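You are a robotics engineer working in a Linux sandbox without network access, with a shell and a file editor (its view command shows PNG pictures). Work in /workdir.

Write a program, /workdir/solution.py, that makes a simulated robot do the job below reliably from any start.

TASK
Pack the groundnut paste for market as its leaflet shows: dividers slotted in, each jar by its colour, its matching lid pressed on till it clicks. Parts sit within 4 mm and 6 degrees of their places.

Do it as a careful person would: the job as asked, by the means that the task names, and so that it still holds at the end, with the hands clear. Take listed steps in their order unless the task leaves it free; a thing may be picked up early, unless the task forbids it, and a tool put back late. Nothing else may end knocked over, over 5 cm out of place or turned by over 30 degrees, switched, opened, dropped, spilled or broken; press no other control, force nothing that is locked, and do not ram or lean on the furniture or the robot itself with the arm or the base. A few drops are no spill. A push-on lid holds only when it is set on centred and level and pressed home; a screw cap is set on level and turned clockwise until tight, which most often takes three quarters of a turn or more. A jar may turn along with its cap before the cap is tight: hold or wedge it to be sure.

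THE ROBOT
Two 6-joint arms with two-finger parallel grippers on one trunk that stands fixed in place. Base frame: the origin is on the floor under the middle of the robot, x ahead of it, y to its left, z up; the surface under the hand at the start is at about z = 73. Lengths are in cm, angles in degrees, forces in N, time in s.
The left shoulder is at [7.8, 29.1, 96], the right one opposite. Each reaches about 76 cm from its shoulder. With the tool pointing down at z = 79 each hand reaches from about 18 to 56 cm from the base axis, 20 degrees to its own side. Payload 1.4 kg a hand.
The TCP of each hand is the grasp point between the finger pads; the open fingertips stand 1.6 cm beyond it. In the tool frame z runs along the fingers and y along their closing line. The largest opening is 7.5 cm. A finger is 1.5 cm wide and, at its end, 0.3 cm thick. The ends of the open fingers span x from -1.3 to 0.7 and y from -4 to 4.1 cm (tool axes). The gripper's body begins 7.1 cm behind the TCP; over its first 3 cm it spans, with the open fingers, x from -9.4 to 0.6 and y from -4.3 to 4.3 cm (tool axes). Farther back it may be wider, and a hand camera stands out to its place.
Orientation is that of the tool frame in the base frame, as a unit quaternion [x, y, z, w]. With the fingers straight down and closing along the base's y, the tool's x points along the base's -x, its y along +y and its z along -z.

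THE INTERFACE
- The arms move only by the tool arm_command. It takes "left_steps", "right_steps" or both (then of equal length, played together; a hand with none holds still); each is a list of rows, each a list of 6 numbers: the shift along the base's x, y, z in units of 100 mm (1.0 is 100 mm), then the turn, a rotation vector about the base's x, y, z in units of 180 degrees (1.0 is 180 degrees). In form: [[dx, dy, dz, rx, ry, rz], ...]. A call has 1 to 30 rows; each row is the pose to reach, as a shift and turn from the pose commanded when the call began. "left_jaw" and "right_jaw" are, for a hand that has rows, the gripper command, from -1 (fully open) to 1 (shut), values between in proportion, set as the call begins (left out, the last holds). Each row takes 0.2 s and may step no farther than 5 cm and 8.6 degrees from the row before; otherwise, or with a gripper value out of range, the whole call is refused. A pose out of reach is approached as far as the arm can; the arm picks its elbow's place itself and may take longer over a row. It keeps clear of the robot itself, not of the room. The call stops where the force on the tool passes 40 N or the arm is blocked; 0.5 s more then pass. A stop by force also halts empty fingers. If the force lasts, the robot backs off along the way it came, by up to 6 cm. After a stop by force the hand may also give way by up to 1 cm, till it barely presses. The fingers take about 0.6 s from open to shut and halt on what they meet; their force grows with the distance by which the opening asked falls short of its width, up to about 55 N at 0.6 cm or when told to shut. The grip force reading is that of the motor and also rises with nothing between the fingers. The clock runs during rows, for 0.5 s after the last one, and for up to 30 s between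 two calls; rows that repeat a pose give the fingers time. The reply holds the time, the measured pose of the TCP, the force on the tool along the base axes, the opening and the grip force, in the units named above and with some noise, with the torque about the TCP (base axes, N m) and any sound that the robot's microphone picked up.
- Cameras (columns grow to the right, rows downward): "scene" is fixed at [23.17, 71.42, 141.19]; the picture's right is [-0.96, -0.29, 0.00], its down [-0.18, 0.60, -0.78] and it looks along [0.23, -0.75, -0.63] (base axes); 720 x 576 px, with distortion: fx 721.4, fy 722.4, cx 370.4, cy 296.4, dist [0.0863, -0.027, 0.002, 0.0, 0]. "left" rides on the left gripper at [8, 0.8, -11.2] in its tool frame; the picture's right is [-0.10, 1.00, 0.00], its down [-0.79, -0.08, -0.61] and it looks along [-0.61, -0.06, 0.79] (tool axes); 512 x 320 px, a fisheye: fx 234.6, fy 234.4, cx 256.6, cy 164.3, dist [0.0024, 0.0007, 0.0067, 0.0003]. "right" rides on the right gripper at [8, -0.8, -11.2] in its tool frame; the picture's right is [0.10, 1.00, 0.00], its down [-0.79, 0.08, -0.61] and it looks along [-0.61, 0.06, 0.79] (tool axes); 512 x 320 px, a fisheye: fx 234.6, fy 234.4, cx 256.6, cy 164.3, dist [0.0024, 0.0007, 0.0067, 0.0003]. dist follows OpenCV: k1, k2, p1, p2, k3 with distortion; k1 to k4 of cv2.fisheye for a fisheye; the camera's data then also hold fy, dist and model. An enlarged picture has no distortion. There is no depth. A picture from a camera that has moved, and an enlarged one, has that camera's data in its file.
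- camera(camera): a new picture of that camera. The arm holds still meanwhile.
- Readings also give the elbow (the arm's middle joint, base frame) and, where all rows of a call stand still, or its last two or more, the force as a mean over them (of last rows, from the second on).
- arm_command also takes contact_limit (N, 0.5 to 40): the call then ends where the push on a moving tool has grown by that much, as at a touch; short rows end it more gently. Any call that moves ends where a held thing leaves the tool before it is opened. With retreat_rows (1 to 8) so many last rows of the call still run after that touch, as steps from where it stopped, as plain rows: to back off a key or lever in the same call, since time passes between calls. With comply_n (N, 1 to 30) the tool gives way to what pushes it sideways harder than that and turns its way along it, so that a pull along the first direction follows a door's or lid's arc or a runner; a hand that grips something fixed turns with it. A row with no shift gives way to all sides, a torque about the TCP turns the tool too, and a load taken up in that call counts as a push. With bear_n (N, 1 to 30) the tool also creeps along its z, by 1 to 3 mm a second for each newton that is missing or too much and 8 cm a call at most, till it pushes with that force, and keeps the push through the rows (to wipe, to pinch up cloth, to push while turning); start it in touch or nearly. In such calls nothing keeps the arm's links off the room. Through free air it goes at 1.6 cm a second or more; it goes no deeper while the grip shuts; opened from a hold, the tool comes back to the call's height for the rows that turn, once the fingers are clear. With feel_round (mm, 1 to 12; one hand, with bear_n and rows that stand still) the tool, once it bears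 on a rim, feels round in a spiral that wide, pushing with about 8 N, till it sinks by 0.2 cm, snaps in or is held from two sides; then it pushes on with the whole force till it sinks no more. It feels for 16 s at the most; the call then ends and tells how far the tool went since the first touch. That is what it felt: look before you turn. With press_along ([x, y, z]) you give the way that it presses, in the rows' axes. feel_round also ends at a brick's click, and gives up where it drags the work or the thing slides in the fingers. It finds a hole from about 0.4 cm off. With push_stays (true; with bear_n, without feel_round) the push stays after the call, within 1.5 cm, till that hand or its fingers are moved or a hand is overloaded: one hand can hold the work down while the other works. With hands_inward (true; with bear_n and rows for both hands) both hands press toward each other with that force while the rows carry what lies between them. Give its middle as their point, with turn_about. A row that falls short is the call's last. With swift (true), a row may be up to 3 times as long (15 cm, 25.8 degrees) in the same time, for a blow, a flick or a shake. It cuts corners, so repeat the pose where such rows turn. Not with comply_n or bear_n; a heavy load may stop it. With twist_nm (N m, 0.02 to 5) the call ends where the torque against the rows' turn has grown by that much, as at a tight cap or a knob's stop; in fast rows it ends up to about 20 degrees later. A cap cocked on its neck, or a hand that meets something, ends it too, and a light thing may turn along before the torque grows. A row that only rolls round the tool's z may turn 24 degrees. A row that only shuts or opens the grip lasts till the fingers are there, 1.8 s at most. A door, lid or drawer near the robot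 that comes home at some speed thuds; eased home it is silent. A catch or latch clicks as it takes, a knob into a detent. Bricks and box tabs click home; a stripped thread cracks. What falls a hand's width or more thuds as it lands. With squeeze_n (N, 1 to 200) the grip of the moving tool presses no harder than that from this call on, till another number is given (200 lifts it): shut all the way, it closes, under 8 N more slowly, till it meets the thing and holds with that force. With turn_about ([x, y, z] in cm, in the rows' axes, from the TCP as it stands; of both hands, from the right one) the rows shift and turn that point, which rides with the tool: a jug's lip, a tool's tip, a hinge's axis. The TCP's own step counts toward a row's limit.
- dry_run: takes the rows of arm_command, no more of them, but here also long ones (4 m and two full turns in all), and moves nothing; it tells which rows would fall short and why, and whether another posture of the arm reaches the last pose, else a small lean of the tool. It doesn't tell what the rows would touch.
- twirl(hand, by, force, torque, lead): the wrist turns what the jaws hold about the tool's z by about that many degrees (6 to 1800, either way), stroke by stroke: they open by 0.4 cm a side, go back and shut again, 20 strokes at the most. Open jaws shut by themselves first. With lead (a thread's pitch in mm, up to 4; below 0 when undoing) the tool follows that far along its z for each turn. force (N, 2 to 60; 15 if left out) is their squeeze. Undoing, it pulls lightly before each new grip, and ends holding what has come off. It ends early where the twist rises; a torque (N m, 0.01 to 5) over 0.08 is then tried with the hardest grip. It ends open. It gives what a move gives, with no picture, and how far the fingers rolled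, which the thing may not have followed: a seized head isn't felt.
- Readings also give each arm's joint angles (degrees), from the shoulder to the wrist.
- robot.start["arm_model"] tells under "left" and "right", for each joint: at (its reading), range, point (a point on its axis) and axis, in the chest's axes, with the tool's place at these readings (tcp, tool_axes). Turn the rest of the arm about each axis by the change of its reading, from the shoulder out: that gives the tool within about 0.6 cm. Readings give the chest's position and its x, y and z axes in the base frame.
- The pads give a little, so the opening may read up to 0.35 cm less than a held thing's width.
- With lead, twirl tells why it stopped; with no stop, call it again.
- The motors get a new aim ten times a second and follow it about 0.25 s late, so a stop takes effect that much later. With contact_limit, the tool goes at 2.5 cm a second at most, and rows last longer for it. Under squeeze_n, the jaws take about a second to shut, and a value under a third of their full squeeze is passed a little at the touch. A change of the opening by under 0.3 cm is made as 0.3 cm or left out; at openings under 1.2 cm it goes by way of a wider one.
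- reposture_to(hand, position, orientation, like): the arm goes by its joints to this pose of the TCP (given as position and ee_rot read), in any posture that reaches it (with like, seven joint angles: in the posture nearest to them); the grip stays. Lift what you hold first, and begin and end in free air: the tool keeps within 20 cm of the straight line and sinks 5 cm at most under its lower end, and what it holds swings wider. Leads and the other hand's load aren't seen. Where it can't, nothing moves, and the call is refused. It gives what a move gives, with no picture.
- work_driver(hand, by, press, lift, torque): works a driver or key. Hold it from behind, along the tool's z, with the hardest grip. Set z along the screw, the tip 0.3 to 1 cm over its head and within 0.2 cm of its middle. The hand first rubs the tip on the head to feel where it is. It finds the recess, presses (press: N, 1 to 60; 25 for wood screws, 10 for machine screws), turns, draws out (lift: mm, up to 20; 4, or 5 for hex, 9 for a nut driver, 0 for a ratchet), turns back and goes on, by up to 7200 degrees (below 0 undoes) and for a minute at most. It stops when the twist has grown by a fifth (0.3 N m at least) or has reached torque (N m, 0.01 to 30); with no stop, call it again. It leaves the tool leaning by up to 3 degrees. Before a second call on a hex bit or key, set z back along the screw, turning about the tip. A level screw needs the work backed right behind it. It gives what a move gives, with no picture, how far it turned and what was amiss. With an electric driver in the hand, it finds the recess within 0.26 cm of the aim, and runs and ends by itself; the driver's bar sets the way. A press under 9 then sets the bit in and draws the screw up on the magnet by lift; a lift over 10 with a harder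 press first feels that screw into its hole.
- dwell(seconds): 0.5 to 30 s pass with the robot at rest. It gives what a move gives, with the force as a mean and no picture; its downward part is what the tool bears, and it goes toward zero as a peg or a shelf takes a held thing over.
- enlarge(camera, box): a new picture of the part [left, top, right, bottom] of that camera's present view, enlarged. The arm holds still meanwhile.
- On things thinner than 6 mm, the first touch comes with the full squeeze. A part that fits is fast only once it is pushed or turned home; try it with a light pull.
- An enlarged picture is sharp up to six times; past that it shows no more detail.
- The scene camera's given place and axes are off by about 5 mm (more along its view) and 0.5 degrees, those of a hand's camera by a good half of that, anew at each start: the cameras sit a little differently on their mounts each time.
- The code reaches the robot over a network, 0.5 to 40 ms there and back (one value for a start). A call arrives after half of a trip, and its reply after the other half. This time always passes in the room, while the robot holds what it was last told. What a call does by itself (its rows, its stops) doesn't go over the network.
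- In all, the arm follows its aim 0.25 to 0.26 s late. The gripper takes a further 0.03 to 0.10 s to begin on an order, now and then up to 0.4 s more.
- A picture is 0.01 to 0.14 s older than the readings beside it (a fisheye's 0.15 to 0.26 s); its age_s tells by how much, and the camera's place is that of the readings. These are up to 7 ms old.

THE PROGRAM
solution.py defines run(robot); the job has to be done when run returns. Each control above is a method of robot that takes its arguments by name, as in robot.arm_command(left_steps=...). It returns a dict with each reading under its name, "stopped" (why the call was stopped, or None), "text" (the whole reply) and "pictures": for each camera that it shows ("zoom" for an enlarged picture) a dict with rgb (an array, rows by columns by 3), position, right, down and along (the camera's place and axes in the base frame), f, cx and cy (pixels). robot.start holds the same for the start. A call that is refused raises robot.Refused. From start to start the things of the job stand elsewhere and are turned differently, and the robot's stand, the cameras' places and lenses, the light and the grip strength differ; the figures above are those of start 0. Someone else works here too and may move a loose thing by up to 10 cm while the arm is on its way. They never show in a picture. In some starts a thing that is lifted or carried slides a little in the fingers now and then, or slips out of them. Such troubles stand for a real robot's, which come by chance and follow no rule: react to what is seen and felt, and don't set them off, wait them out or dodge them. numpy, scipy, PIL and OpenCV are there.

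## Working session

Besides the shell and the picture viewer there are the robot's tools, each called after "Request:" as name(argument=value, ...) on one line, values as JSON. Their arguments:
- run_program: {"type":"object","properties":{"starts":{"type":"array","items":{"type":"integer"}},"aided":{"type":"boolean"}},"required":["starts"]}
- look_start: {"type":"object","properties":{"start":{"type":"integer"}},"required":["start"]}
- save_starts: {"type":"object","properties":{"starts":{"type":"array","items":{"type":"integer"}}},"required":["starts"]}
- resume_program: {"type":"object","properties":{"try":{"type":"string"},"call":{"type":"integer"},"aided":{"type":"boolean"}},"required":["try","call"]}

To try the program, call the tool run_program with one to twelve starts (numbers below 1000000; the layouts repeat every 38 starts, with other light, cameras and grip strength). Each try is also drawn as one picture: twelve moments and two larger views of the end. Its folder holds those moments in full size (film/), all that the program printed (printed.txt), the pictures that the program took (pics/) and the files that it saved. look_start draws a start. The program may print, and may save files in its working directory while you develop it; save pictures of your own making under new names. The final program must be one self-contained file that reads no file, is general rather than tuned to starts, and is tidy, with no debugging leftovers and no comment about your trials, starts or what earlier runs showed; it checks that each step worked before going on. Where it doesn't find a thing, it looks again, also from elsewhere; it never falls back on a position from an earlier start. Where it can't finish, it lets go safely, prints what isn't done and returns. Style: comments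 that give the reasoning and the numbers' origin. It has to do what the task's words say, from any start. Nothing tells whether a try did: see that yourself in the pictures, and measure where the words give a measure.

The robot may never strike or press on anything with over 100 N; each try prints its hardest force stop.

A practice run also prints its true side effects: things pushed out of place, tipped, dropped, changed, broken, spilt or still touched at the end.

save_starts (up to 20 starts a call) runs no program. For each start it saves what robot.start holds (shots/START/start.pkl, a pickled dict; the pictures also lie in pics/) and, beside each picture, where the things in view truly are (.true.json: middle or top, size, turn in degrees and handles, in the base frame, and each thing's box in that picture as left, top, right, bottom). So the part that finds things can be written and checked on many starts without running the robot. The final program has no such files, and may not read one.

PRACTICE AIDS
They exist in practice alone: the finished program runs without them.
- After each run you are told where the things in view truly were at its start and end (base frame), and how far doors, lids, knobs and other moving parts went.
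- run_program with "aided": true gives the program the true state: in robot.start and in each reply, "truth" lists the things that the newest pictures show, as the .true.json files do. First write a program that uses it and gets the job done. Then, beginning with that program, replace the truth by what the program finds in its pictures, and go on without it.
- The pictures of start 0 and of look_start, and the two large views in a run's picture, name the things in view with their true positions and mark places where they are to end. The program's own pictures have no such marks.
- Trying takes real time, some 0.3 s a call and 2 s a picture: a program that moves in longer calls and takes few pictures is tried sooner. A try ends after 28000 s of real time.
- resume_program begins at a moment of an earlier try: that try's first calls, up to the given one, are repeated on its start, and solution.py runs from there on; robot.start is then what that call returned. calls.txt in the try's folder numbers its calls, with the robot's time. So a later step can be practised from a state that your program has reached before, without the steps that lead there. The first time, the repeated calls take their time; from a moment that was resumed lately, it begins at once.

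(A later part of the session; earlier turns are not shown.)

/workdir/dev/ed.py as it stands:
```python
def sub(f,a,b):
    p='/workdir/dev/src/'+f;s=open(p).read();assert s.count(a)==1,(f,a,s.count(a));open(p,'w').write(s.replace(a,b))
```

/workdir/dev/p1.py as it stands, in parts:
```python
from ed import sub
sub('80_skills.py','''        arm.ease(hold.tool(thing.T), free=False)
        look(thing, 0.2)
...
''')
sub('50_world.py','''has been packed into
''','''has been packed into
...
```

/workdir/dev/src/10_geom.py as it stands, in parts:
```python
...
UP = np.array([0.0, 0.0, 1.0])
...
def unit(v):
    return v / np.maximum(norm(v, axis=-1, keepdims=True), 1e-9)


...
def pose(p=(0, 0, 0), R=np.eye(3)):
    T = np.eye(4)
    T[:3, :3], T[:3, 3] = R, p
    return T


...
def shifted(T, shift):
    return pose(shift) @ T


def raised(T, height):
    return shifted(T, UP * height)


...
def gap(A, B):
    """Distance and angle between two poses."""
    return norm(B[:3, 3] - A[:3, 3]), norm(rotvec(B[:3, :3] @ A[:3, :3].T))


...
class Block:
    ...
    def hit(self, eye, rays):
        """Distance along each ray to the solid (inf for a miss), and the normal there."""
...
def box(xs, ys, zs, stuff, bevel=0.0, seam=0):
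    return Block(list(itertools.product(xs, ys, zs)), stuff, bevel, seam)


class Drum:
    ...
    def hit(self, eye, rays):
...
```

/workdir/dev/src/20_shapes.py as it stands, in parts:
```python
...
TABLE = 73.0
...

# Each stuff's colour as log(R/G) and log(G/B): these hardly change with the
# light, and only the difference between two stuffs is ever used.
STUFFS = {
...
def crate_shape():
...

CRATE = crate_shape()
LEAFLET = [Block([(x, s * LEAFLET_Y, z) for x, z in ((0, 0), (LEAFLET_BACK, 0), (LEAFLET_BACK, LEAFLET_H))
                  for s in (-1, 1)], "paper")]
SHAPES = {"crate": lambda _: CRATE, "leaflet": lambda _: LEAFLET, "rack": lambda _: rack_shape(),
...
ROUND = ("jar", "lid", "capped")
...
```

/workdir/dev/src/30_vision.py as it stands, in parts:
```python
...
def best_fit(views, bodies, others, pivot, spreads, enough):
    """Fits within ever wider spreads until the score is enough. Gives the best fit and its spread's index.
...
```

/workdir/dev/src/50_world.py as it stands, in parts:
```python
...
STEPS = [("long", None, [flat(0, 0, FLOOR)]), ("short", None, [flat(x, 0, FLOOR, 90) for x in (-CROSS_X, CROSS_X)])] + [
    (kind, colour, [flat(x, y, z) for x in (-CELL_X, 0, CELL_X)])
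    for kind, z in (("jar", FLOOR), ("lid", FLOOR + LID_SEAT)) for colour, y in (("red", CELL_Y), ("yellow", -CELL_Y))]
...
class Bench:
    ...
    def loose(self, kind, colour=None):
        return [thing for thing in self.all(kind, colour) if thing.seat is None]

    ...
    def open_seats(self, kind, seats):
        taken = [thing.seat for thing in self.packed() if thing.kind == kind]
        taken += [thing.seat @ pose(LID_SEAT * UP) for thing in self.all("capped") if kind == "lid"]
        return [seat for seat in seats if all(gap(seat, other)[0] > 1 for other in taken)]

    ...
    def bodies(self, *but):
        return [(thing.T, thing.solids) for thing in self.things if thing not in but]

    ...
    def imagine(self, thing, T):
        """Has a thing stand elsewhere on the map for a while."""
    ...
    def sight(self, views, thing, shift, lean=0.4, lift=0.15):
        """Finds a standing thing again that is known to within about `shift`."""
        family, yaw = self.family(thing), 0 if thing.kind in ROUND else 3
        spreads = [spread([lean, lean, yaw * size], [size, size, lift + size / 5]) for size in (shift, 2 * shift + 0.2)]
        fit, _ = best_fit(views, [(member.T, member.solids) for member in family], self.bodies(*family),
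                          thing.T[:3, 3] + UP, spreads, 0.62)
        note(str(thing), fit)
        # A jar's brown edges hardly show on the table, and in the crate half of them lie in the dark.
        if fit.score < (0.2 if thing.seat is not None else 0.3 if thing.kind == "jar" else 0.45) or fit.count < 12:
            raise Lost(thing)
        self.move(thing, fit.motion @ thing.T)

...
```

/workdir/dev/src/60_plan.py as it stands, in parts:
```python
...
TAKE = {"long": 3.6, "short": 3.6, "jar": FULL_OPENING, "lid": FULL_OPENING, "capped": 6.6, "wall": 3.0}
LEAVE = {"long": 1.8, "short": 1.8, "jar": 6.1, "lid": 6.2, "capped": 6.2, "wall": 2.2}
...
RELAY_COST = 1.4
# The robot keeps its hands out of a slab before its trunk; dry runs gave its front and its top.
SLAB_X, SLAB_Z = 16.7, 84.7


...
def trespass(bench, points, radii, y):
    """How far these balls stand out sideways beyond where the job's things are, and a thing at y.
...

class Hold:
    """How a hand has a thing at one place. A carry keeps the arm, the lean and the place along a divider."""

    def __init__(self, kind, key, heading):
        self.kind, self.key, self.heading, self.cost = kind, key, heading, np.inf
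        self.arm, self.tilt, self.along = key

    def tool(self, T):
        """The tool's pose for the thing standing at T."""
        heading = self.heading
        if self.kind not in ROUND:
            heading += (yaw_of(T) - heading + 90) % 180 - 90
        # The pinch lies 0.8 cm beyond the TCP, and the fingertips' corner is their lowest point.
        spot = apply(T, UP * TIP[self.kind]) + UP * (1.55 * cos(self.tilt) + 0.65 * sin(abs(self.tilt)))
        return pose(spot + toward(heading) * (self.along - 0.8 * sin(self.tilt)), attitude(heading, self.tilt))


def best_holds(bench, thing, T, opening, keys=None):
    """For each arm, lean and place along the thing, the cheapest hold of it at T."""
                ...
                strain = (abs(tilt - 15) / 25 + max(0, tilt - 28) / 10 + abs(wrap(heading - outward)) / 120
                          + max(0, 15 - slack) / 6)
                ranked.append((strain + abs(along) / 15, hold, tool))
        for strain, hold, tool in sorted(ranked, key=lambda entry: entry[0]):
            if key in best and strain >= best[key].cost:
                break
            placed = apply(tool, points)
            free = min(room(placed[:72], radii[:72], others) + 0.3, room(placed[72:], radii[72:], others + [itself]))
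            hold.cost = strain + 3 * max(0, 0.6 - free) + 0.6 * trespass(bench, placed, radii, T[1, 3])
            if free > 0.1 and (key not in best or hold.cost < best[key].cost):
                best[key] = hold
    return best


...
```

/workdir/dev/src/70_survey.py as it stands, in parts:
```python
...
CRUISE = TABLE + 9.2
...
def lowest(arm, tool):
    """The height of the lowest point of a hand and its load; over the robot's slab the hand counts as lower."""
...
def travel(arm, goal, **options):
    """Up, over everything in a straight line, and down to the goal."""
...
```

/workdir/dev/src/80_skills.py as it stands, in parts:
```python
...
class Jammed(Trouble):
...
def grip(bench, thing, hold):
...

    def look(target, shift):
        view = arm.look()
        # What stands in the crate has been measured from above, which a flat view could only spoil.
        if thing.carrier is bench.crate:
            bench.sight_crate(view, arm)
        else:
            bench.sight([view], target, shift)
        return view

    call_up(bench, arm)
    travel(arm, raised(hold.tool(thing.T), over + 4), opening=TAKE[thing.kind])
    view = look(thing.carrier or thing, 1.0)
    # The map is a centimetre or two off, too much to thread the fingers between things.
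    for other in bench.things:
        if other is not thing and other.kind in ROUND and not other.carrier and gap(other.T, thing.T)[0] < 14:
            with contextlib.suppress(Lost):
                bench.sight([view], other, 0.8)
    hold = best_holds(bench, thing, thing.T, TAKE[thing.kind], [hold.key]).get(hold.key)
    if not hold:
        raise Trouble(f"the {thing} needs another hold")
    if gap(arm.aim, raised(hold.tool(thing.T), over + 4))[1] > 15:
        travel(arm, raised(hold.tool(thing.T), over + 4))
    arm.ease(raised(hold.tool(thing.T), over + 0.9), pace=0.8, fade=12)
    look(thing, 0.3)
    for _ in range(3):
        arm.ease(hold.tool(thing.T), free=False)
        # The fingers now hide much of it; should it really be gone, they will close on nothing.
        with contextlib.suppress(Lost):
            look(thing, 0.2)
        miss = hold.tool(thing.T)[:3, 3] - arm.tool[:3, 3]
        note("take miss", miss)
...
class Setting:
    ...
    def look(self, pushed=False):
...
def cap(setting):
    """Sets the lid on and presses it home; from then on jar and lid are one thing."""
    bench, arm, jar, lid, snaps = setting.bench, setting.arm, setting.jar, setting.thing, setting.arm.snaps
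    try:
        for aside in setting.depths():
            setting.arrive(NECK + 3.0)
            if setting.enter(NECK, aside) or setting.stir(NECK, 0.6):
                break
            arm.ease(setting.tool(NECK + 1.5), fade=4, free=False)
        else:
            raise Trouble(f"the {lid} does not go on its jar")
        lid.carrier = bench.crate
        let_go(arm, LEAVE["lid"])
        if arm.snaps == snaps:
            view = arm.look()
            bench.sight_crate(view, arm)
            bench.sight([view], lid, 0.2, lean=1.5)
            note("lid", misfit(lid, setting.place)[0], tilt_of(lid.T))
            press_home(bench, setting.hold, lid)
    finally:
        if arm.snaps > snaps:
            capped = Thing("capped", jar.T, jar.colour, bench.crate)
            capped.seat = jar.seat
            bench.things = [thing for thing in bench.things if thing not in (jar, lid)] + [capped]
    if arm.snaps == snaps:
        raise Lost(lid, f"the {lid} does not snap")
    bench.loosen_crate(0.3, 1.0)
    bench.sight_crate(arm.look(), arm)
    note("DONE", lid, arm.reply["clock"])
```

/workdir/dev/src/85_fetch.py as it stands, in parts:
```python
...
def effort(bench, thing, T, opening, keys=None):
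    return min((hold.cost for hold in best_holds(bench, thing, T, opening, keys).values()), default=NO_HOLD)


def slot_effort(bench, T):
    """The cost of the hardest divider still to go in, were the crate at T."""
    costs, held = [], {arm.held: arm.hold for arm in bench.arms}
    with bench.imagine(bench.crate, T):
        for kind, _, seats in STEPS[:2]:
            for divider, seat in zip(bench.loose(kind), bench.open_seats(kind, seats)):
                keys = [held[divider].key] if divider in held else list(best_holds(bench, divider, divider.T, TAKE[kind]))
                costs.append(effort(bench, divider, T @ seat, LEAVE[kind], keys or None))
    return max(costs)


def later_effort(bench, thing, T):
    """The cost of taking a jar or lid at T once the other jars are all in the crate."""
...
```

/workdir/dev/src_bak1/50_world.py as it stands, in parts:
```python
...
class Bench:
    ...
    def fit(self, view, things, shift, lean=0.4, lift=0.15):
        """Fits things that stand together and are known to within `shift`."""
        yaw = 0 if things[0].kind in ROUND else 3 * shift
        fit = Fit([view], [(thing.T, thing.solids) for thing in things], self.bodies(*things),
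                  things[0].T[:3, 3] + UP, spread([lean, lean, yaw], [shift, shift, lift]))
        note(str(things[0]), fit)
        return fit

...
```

View /workdir/dev/v/a.png

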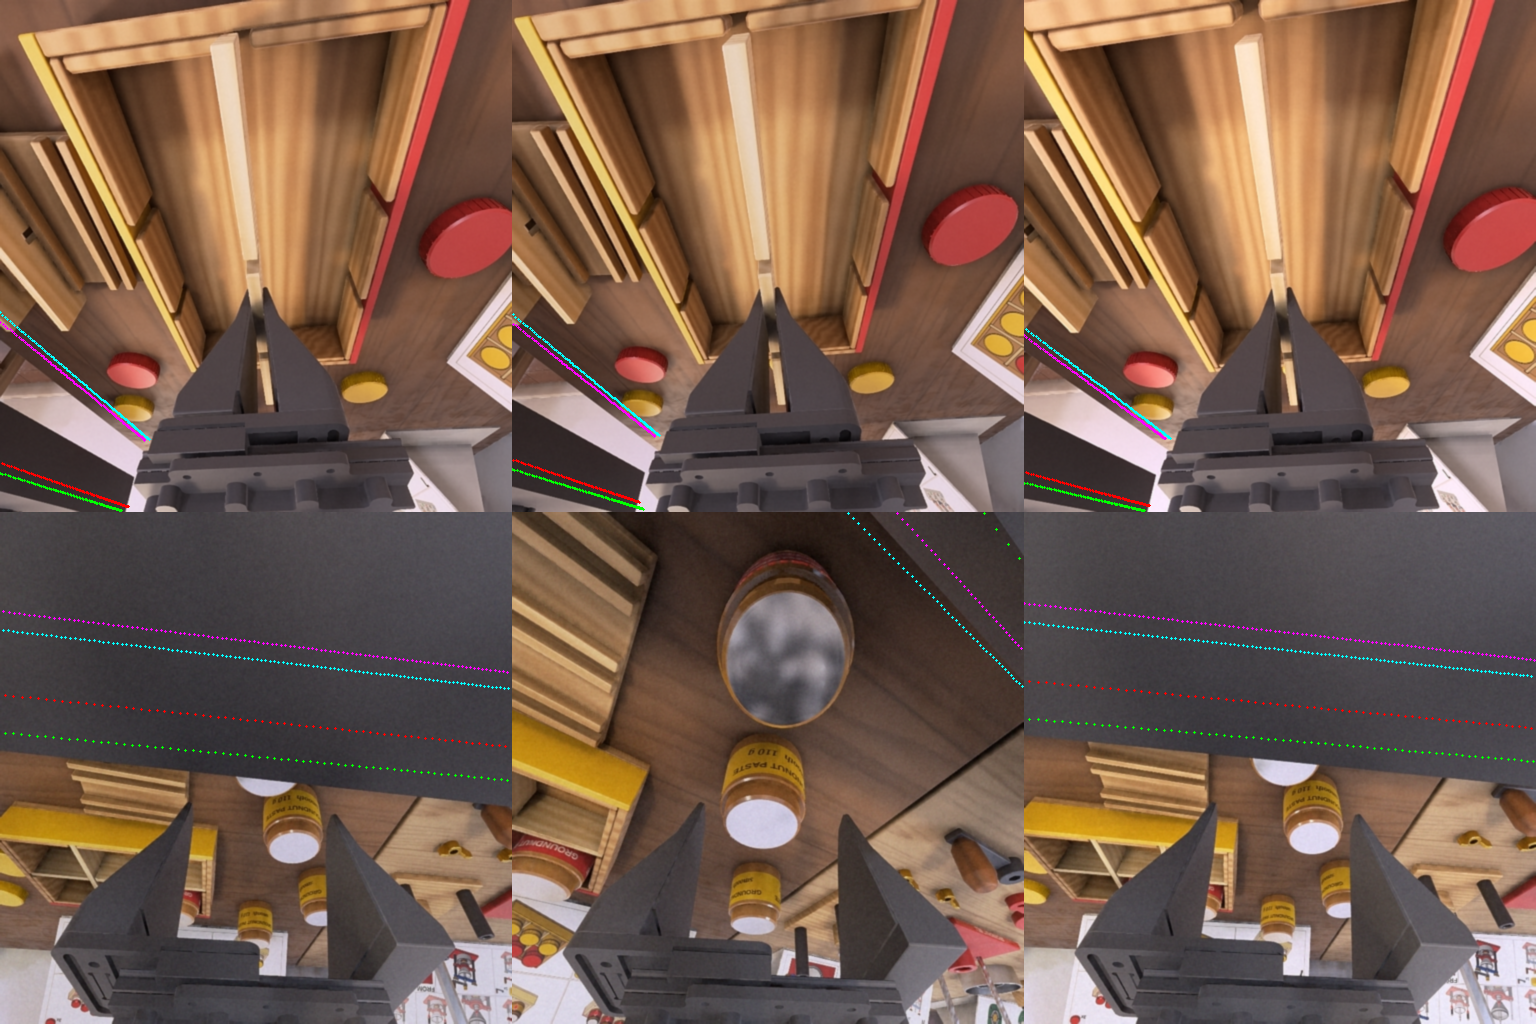

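```bash
cd /workdir/dev; cat src/30_vision.py
```

```text
# ---------------------------------------------------------------------------
# Fitting solids to pictures
# ---------------------------------------------------------------------------

class View:
    """A picture with its camera's pose (x right, y down, z along)."""

    def __init__(self, picture):
        axes = np.array([picture["right"], picture["down"], picture["along"]], float).T
        self.T = pose(picture["position"], Rotation.from_matrix(axes).as_matrix())
        self.f = np.array([picture["f"], picture.get("fy", picture["f"])], float)
        self.centre = np.array([picture["cx"], picture["cy"]], float)
        self.dist, self.model = picture.get("dist"), picture.get("model")
        self.rgb = cv2.GaussianBlur(np.asarray(picture["rgb"], np.float32), (0, 0), 0.7)
        self.size = np.array(self.rgb.shape[1::-1])
        # Of a hand's camera: the arm's joint readings, and the bodies of the hand.
        self.joints, self.hand = None, []

    def project(self, points):
        """Pixels of points of the base frame; those behind the camera land far outside."""
        Y = apply(inv(self.T), points)
        xy = Y[..., :2] / np.maximum(Y[..., 2:], 0.05)
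        r2 = np.minimum((xy ** 2).sum(-1, keepdims=True), 400)
        if self.model == "fisheye":
            angle = np.arctan(np.sqrt(r2))
            xy = unit(xy) * angle * (1 + sum(k * angle ** (2 * i + 2) for i, k in enumerate(self.dist)))
        elif self.dist is not None:
            k1, k2, p1, p2, k3 = self.dist
            r2, x, y = np.minimum(r2, 1), xy[..., :1], xy[..., 1:]
            xy = xy * (1 + k1 * r2 + k2 * r2 ** 2 + k3 * r2 ** 3) + np.concatenate(
                [2 * p1 * x * y + p2 * (r2 + 2 * x * x), p1 * (r2 + 2 * y * y) + 2 * p2 * x * y], -1)
        return np.where(Y[..., 2:] > 0.5, xy * self.f + self.centre, -1e4)

    def carried(self, tool, bodies):
        """This view in the frame of the tool that took it, with the bodies that then stood round."""
        view = copy.copy(self)
        view.T, view.hand = inv(tool) @ self.T, [(inv(tool) @ T, solids) for T, solids in self.hand + bodies]
        return view

    def inside(self, pixels, margin=0):
        return ((pixels >= margin) & (pixels <= self.size - 1 - margin)).all(-1)


def sample(image, pixels):
    """The image's values at an array of pixels (any shape, x and y last)."""
    flat_pixels = pixels.reshape(-1, 2).astype(np.float32)
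    # cv2.remap takes maps of under 32767 rows and columns, so they are folded.
    padded = np.zeros((-(-len(flat_pixels) // 1024) * 1024, 2), np.float32)
    padded[:len(flat_pixels)] = flat_pixels
    values = cv2.remap(image, padded.reshape(-1, 1024, 2), None, cv2.INTER_LINEAR, borderMode=cv2.BORDER_REPLICATE)
    return values.reshape(len(padded), -1)[:len(flat_pixels)].reshape(pixels.shape[:-1] + image.shape[2:])


def features(rgb):
    """Log brightness and the two log colour ratios; the 8 calms the grain of dark pixels."""
    r, g, b = np.moveaxis(np.log(rgb + 8.0), -1, 0)
    return np.stack([(r + g) / 2, r - g, g - b], -1)


def cast(scene, eye, rays):
    """What each ray meets first in a scene of (pose, solids): distance, stuff, normal, index of the body."""
    far = np.full(len(rays), np.inf)
    stuff, normal, body = np.zeros(len(rays), int), np.tile(UP, (len(rays), 1)), np.full(len(rays), -1)
    for index, (T, solids) in enumerate(scene):
        local_eye, local_rays = apply(inv(T), eye), rays @ T[:3, :3]
        for solid in solids:
            t, n = solid.hit(local_eye, local_rays)
            nearer = t < far
            if nearer.any():
                far[nearer], normal[nearer], body[nearer] = t[nearer], n[nearer] @ T[:3, :3].T, index
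                stuff[nearer] = np.where(n[nearer, 2] > 0.9, STUFF_ID[solid.top], STUFF_ID[solid.stuff])
    return far, stuff, normal, body


class Outline:
    """The edges of some bodies that a view should show, and the change of colour across each."""

    def __init__(self, view, bodies, others):
        eye = view.T[:3, 3]
        points, tangents, outward = [], [], []
        for T, solids in bodies:
            local_eye = apply(inv(T), eye)
            for solid in solids:
                X, t, n1, n2, bevel = solid.edges(local_eye)
                sight = unit(X - local_eye)
                front1, front2 = (n1 * sight).sum(1) < 1e-3, (n2 * sight).sum(1) < 1e-3
                # A rounded edge shows where the line of sight grazes it or, seen
                # from the front, in the middle of its rounding.
                out = unit(np.cross(sight, t))
                out *= np.sign((out * (n1 + n2)).sum(1))[:, None]
                out = np.where((front1 & front2)[:, None], unit(n1 + n2), out)
                X, corner = X + bevel * (out - n1 - n2), X + 0.02 * (n1 + n2)
                points.append(apply(T, X[front1 | front2]))
                tangents.append(t[front1 | front2] @ T[:3, :3].T)
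                outward.append(apply(T, corner[front1 | front2]))
        X, t, corner = np.vstack(points), np.vstack(tangents), np.vstack(outward)
        scene = list(bodies) + list(others) + view.hand
        keep = np.flatnonzero(view.inside(view.project(X), 4))
        keep = keep[cast(scene, eye, unit(corner[keep] - eye))[0] > norm(corner[keep] - eye, axis=1) - 0.2]
        # Coinciding edges of touching solids count once.
        keep = keep[np.unique(np.round(np.c_[X[keep] / 0.12, abs(t[keep]) * 2]), axis=0, return_index=True)[1]]
        X, t = X[keep], t[keep]
        depth = norm(X - eye, axis=1)
        across = np.cross(unit(X - eye), t)
        slant = norm(across, axis=1)
        aside = unit(across) * np.maximum(0.09, 1.5 * depth / view.f[0])[:, None]
        (far_a, stuff_a, normal_a, body_a), (far_b, stuff_b, normal_b, body_b) = (
            cast(scene, eye, unit(X + s * aside - eye)) for s in (-1, 1))
        own = ((body_a >= 0) & (body_a < len(bodies))) | ((body_b >= 0) & (body_b < len(bodies)))
        with np.errstate(invalid="ignore"):
            differs = (stuff_a != stuff_b) | ((normal_a * normal_b).sum(1) < 0.6) | (abs(far_a - far_b) > 1.5)
        keep = (own & differs & (np.minimum(far_a, far_b) > depth - 2.0) & (slant > 0.2)
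                & (stuff_a != STUFF_ID["hidden"]) & (stuff_b != STUFF_ID["hidden"]))
        self.view, self.points, self.tangents, self.aside = view, X[keep], t[keep], aside[keep]
        self.step = CHROMA[stuff_b[keep]] - CHROMA[stuff_a[keep]]
        self.coloured = norm(self.step, axis=1) > 0.4
        # Bare wood is brighter than the table and the fingers; elsewhere the sign is unknown.
        light = [np.isin(s[keep], (STUFF_ID["pale"], STUFF_ID["wood"])) for s in (stuff_a, stuff_b)]
        pale_top = [(s[keep] == STUFF_ID["pale"]) & (n[keep, 2] > 0.8) for s, n in ((stuff_a, normal_a), (stuff_b, normal_b))]
        dark = [s[keep] == STUFF_ID["dark"] for s in (stuff_a, stuff_b)]
        self.sign = np.sign(pale_top[1] * 1.0 - pale_top[0] + (light[1] & dark[0]) - (light[0] & dark[1]))

    def linearise(self, motion, pivot):
        """Pixels, edge normals, edge lengths and the pixels' change with a further twist."""
        X = apply(motion, self.points)
        pixels = self.view.project(X)
        along = self.view.project(X + self.tangents @ motion[:3, :3].T * 0.05) - pixels
        normals = unit(along[:, ::-1] * [-1, 1])
        normals *= np.sign(((self.view.project(X + self.aside) - pixels) * normals).sum(1))[:, None]
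        change = np.stack([(self.view.project(apply(twist(e * 0.01, pivot), X)) - pixels) / 0.01 for e in np.eye(6)], -1)
        return pixels, normals, norm(along, axis=1) * EDGE_STEP / 0.05, change

    def match(self, jump):
        """How well a jump of features (..., edges, 3) suits each edge, from 0 to 1."""
        size = np.maximum((self.step ** 2).sum(1), 1e-6)
        by_colour = np.clip((jump[..., 1:] * self.step).sum(-1) / size / 0.5, 0, 1)
        contrast = np.where(self.sign == 0, norm(jump, axis=-1), jump[..., 0] * self.sign)
        return np.where(self.coloured, by_colour, np.clip(contrast / 0.3, 0, 1) * np.where(self.sign == 0, 0.4, 0.7))

    def peaks(self, pixels, normals, lengths, reach):
        """The four best steps of colour across each edge within reach: offsets (px) and weights."""
        offsets = np.arange(-reach - 3, reach + 4)
        along = normals[:, ::-1] * [-1, 1] * np.minimum(lengths, 14)[:, None]
        grid = (pixels[:, None, None] + offsets[:, None, None] * normals[:, None, None]
                + np.linspace(-0.4, 0.4, 5)[:, None] * along[:, None, None])
        profile = sample(self.view.rgb, grid).mean(2)
        slope = norm(profile[:, 2:] - profile[:, :-2], axis=-1)[:, 1:-1]
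        before, here, after = slope[:, :-2], slope[:, 1:-1], slope[:, 2:]
        tone = features(profile)
        weight = self.match((tone[:, 5:-1] - tone[:, 1:-5]).transpose(1, 0, 2)).T
        weight = weight * ((here >= before) & (here > after)) * self.view.inside(grid[:, 3:-3, 2], 2)
        exact = offsets[3:-3] + np.clip(0.5 * (after - before) / np.maximum(2 * here - before - after, 1e-6), -0.5, 0.5)
        best = np.argsort(-weight, 1)[:, :4]
        return np.take_along_axis(exact, best, 1), np.take_along_axis(weight, best, 1)


class Fit:
    """Finds the common motion of some bodies that lays their edges on those in the views.

    The motion is a twist about the pivot. `spread` (6 x k) holds its independent
    standard deviations as columns, so a fit can be tied to a plane or an axis.
    `others` are bodies that stay put and only hide things or lie behind them.
    """

    def __init__(self, views, bodies, others, pivot, spread, seed=0):
        self.views, self.bodies, self.others, self.pivot, self.spread = views, bodies, others, pivot, spread
        self.z = np.zeros(spread.shape[1])      # the motion, in units of the spread's columns
        self.cov = np.eye(len(self.z))
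        self.score, self.count = 0.0, 0         # the share and the number of the edge pieces that were found
        self._search(np.random.default_rng(seed))
        for reach in (7, 4):
            self._refine(reach)

    @property
    def motion(self):
        return twist(self.spread @ self.z, self.pivot)

    def _outlines(self):
        moved = [(self.motion @ T, solids) for T, solids in self.bodies]
        return [o for o in (Outline(view, moved, self.others) for view in self.views) if len(o.points)]

    def _linearise(self, outline):
        pixels, normals, lengths, change = outline.linearise(np.eye(4), self.pivot + (self.spread @ self.z)[3:])
        return pixels, normals, lengths, change @ self.spread

    def _search(self, rng):
        """Cross-entropy search: draw motions, keep the best, and look at ever finer detail."""
        root = np.eye(len(self.z)) * 1.3
        tones = {id(view): features(view.rgb) for view in self.views}
        for stage in range(9):
            if stage % 3 == 0:
                start = self.z
                found = [(o, *self._linearise(o)) for o in self._outlines()]
            if not found:
                return
            draws = self.z + rng.standard_normal((400, len(self.z))) @ root.T
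            draws[0] = self.z
            total, edges = np.zeros(len(draws)), 0
            for outline, pixels, normals, _, change in found:
                scatter = np.median(norm(np.einsum("ni,nij->nj", normals, change) @ root, axis=1))
                width = float(np.clip(scatter * 0.35, 1.5, 7))
                tone = cv2.GaussianBlur(tones[id(outline.view)], (0, 0), width * 0.6)
                at = pixels + (change @ (draws - start).T).transpose(2, 0, 1)
                jump = sample(tone, at + width * normals) - sample(tone, at - width * normals)
                total += (outline.match(jump) * outline.view.inside(at)).sum(1)
                edges += len(pixels)
            total = total / edges - 0.002 * (draws ** 2).sum(1)
            best = draws[np.argsort(-total)[:30]]
            self.z = best[:12].mean(0)
            root = np.linalg.cholesky(0.8 * np.atleast_2d(np.cov(best.T)) + 0.2 * root @ root.T)

    def _refine(self, reach):
        """Least squares on the nearest suitable steps of colour, with a window that narrows."""
        rows, offsets, weights, ideal = [], [], [], []
        for outline in self._outlines():
            pixels, normals, lengths, change = self._linearise(outline)
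            offset, weight = outline.peaks(pixels, normals, lengths, reach)
            rows.append(np.einsum("ni,nij->nj", normals, change))
            offsets.append(offset)
            weights.append(weight)
            ideal.append(np.where(outline.coloured, 1.0, np.where(outline.sign == 0, 0.4, 0.7)))
        if not rows:
            self.score, self.count = 0.0, 0
            return
        J, offset, weight, ideal = np.vstack(rows), np.vstack(offsets), np.vstack(weights), np.concatenate(ideal)
        step = np.zeros(len(self.z))
        for window in np.geomspace(reach / 2, 0.9, 8):
            miss = offset - (J @ step)[:, None]
            share = weight * np.exp(-0.5 * (miss / window) ** 2)
            trust = share.max(1) * share.sum(1) / (share.sum(1) + 0.05) / max(window, 1.2) ** 2
            target = (share * offset).sum(1) / np.maximum(share.sum(1), 1e-9)
            info = J.T @ (J * trust[:, None]) + np.eye(len(self.z))
            step = np.linalg.solve(info, J.T @ (trust * target) - self.z)
        self.z, self.cov = self.z + step, inv(info)
        found = (weight * (abs(offset - (J @ step)[:, None]) < 1.6)).max(1)
        self.score, self.count = found.sum() / (ideal.sum() + 2), int((found > 0.2).sum())


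def spread(turns, shifts):
    """Independent deviations about and along the base's axes, as columns; zeros are left out."""
    columns = np.diag(np.r_[np.broadcast_to(turns, 3), np.broadcast_to(shifts, 3)].astype(float))
    return columns[:, columns.any(0)]


def best_fit(views, bodies, others, pivot, spreads, enough):
    """Fits within ever wider spreads until the score is enough. Gives the best fit and its spread's index.

    Too narrow a spread may lay the edges on neighbouring ones, which shows as a
    middling score or as a motion of many standard deviations.
    """
    ranked = []
    for index, columns in enumerate(spreads):
        fit = Fit(views, bodies, others, pivot, columns, index)
        ranked.append((fit.score - 0.004 * max(0, fit.z @ fit.z - 9) - 0.02 * index, fit, index))
        if ranked[-1][0] > enough:
            break
    return max(ranked, key=lambda entry: entry[0])[1:]
```

```bash
cd /workdir/dev; grep -v "^    \[" ../runs/038_start26/log.txt | cut -c1-200 | grep -v "misfit\|take miss\|places\|PRINT" | head -20; grep -n -B12 -A6 "TROUBLE the yellow lid is not" ../runs/038_start6/log.txt | cut -c1-170
```

```text
calibrated right [-0.03  0.25 -0.38  1.17 -1.1  -0.11] [ 61.2    6.65 -88.81] mount [ 0.19  0.12 -0.16]
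calibrated left [-1.7  -0.54 -0.11 -3.56  0.33 -2.16] [ 62.65   4.8  -90.93] mount [ 0.39  0.11 -0.04]
map crate(63,5) leaflet(82,-5) rack(45,5) long divider(49,4) short divider(45,5) short divider(41,6) red jar(39,34) red jar(59,22) red jar(72,27) yellow jar(58,28) yellow jar(40,24) yellow jar(76,11) 
  hardest 20.0 [np.float64(3.6), np.float64(3.6), np.float64(3.6)]
PLAN shift crate [-4.14 -0.73] [-8.] left 26 call 59
  grip 1.09
  DONE (np.float64(0.837196585208422), np.float64(1.7015099714185313))
  hardest 3.824829353215924 [np.float64(3.0), np.float64(3.6), np.float64(3.6)]
PLAN shift crate [2.27 0.25] [-17.7] right 26 call 77
  grip 1.09
  DONE (np.float64(0.21486858137419246), np.float64(1.5860933423895807))
  hardest 3.090527011049524 [np.float64(3.0), np.float64(3.6), np.float64(3.7)]
PLAN long divider [49.27  4.46] [0. 0.] right 41 -7.0 82 7.7 call 98
TROUBLE the long divider needs another hold [('<genexpr>', 2224), ('advance', 2191), ('take', 1594), ('grip', 1561)] call 102
  hardest 4.3639511452412965 [np.float64(3.6), np.float64(3.7), np.float64(3.7)]
PLAN shift crate [-2.53 -1.16] [14.41] right 26 call 104
  grip 1.09
  DONE (np.float64(0.11111436684909799), np.float64(0.7959319824946304))
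  hardest 3.2013883512252375 [np.float64(3.7), np.float64(3.7), np.float64(3.9)]
TROUBLE a long divider is out of reach [('pack', 2224), ('<genexpr>', 2224), ('advance', 2190), ('choose', 2123)] call 121
423-    [263] held yellow lid score 0.39 n 29 z 0.2 [ 0.   -0.14  0.   -0.01  0.    0.01]
424-    [264] yellow jar score 0.47 n 85 z 0.1 [ 0.    0.    0.    0.01 -0.    0.  ]
425-     misfit [-0.28 -0.03  4.5  -0.28 -0.03  4.5 ] 0.9 TRUE [-0.3  -0.09  4.5 ] tilt 1 dz 0.1 EST [-0.27 -0.02  4.5 ] 645
426-    [265] crate0 score 0.72 n 385 z 1.2 [-0.03 -0.47 -0.05 -0.04  0.07  0.04]
427-    [266] held yellow lid score 0.35 n 28 z 1.0 [ 0.    4.    0.    0.01 -0.03 -0.16]
428-     misfit [-0.07  0.17  2.5  -0.07  0.17  2.5 ] 3.8 TRUE [-0.2  0.   2.4] tilt 1 dz 0.2 EST [-0.11  0.15  2.5 ] 648
429-    [267] crate0 score 0.72 n 298 z 1.7 [ 0.18 -0.58  0.06 -0.17  0.13 -0.01]
430-    [268] held yellow lid score 0.36 n 24 z 0.9 [ 0.   -0.44  0.    0.05 -0.    0.03]
431-     misfit [0.37 0.03 0.3  0.37 0.03 0.3 ] 0.2 TRUE [ 0.  -0.   0.2] tilt 1 dz 0.2 EST [0.38 0.03 0.3 ] 651
432-    [269] crate0 score 0.72 n 371 z 1.3 [ 0.02 -0.51 -0.11  0.02 -0.04 -0.02]
433-    [270] yellow lid score 0.42 n 41 z 0.8 [ 0.29  0.67  0.   -0.02 -0.11 -0.07]
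434-PRINT Trouble: the yellow lid is not where it was.
435:TROUBLE the yellow lid is not where it was [('advance', 2192), ('deliver', 2148), ('cap', 1850), ('sight', 1069)] call 655
436-    [271] crate0 score 0.83 n 436 z 0.9 [ 0.28 -0.25 -0.1  -0.02  0.03  0.02]
437-    [272] crate0 score 0.81 n 540 z 0.7 [ 0.02  0.18  0.05  0.05 -0.11  0.01]
438-    [273] crate0 score 0.84 n 538 z 1.3 [-0.37  0.14 -0.03  0.06 -0.14 -0.02]
439-    [274] yellow lid score 0.54 n 115 z 0.4 [ 0.32  1.15  0.   -0.01  0.05 -0.05]
440-PLAN yellow lid [33.43  5.43] [ 6.6 -3.3] left 12 0.0 -42 0.6 call 670
441-    [275] crate0 score 0.79 n 369 z 1.4 [-0.27  0.09 -0.22  0.04 -0.2  -0.06]
```

```bash
cd /workdir/dev; cat > t_ed.py <<'EOF'
from ed import sub
sub('85_fetch.py','''    with bench.imagine(bench.crate, T):
        for kind, _, seats in STEPS[:2]:
            for divider, seat in zip(bench.loose(kind), bench.open_seats(kind, seats)):
                keys = [held[divider].key] if divider in held else list(best_holds(bench, divider, divider.T, TAKE[kind]))
                costs.append(effort(bench, divider, T @ seat, LEAVE[kind], keys or None))
''','''    for kind, _, seats in STEPS[:2]:
        for divider, seat in zip(bench.loose(kind), bench.open_seats(kind, seats)):
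            # The crate must not bar the way to the rack either, even if the map is 1 cm off.
            with bench.imagine(bench.crate, shifted(T, unit((divider.T - T)[:3, 3]))):
                keys = [held[divider].key] if divider in held else list(best_holds(bench, divider, divider.T, TAKE[kind]))
            with bench.imagine(bench.crate, T):
                costs.append(effort(bench, divider, T @ seat, LEAVE[kind], keys))
''')
sub('80_skills.py','''            bench.sight([view], lid, 0.2, lean=1.5)
''','''            # Where a lid hardly shows against its jar's label, it is taken to lie where it was let go.
            with contextlib.suppress(Lost):
                bench.sight([view], lid, 0.2, lean=1.5)
''')
sub('60_plan.py','''# The robot keeps its hands out of a slab before its trunk; dry runs gave its front and its top.
SLAB_X, SLAB_Z = 16.7, 84.7
''','')
sub('20_shapes.py','''
# Each stuff's colour''','''# The arms stand on a slab; dry runs gave its front and its top.
SLAB_X, SLAB_Z = 16.7, 84.7

# Each stuff's colour''')
sub('20_shapes.py','''CRATE = crate_shape()
''','''CRATE = crate_shape()
SLAB_MASK = box((0, SLAB_X + 0.6), (-60, 60), (TABLE, SLAB_Z), "hidden")
''')
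sub('50_world.py','''for thing in self.things if thing not in but]''','''for thing in self.things if thing not in but] + [(np.eye(4), [SLAB_MASK])]''')
sub('50_world.py','''        fit, _ = best_fit(views, [(member.T''','''        fit, wide = best_fit(views, [(member.T''')
sub('50_world.py','''        if fit.score < (0.2 if thing.seat is not None else 0.3 if thing.kind == "jar" else 0.45) or fit.count < 12:
''','''        least = 0.2 if thing.seat is not None else 0.3 if thing.kind == "jar" else 0.45
        # A wide search may settle on a neighbour, so it has to do better.
        if fit.score < least + 0.12 * wide * (shift > 0.5) or fit.count < 12:
''')
sub('60_plan.py','''class Hold:''','''def blind(arm, tool, T):
    """Whether the slab hides a thing at T from the camera of a hand at this pose."""
    eye = (tool @ arm.mount)[:3, 3]
    return SLAB_MASK.hit(eye, unit(T[None, :3, 3] + UP - eye))[0][0] < np.inf


class Hold:''')
sub('60_plan.py','''            hold.cost = strain + 3 * max(0, 0.6 - free) + 0.6 * trespass(bench, placed, radii, T[1, 3])
''','''            hold.cost = (strain + 3 * max(0, 0.6 - free) + 0.6 * trespass(bench, placed, radii, T[1, 3])
                         + 1.5 * blind(arm, tool, T))
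''')
sub('80_skills.py','''    def look(target, shift):
        view = arm.look()
''','''    def look(target, shift):
        if blind(arm, arm.tool, thing.T):
            return None
        view = arm.look()
''')
sub('80_skills.py','''    travel(arm, raised(hold.tool(thing.T), over + 4), opening=TAKE[thing.kind])
    view = look(thing.carrier or thing, 1.0)
''','''    above = vantage = raised(hold.tool(thing.T), over + 4)
    # Where the slab would hide it from the hand, it is measured from before the slab's edge.
    if blind(arm, hold.tool(thing.T), thing.T):
        vantage = shifted(above, (max(0, SLAB_X + 2 - (above @ arm.mount)[0, 3]), 0, max(0, CRUISE - lowest(arm, above))))
    travel(arm, vantage, opening=TAKE[thing.kind])
    view = look(thing.carrier or thing, 1.0)
''')
sub('80_skills.py','''    if gap(arm.aim, raised(hold.tool(thing.T), over + 4))[1] > 15:
        travel(arm, raised(hold.tool(thing.T), over + 4))
''','''    above = raised(hold.tool(thing.T), over + 4)
    shift, angle = gap(arm.aim, above)
    if shift > 3 or angle > 15:
        travel(arm, above)
''')
sub('80_skills.py','''        if other is not thing and other.kind in ROUND and not other.carrier and gap''','''        if view and other is not thing and other.kind in ROUND and not other.carrier and gap''')
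sub('80_skills.py','''    above = vantage = raised(hold.tool(thing.T), over + 4)
''','''    above = raised(hold.tool(thing.T), over + 4)
''')
sub('80_skills.py','''        vantage = shifted(above''','''        above = shifted(above''')
sub('80_skills.py','travel(arm, vantage, opening','travel(arm, above, opening')
EOF
python3 t_ed.py; ./mk.sh dbg.py; timeout 570 python3 dry.py 22 11 26 6| cut -c1-260
```

```text
22 [rack[4 0]r12] l12 r12 r12 r12 l19 l19 l19 l19 r19 r26 r12 l19 r12 r12 r-3 t20
11 l19 l26 r12 l26 l19 l19 r32 l26 l12 r-3> l26 r26 r19 r32 r19 l12 t24
26 [shift[-1 -1]-16l26] r41 l26 l32 [drag[76 12][-5 9]l51] [shift[-4 -2]-8l26] [drag[75 -3][ -2 -10]r51] l32 l37 l41 l19 l26 l45> r26 r12> l32 r53 r37 r45> l19 r37 r26 t61
6 [rack[4 0]l12] l19 r19 l12 l19 l19 l12 l12 l19 l19 r19 r26 l19 r12 r19 l12 t23
```

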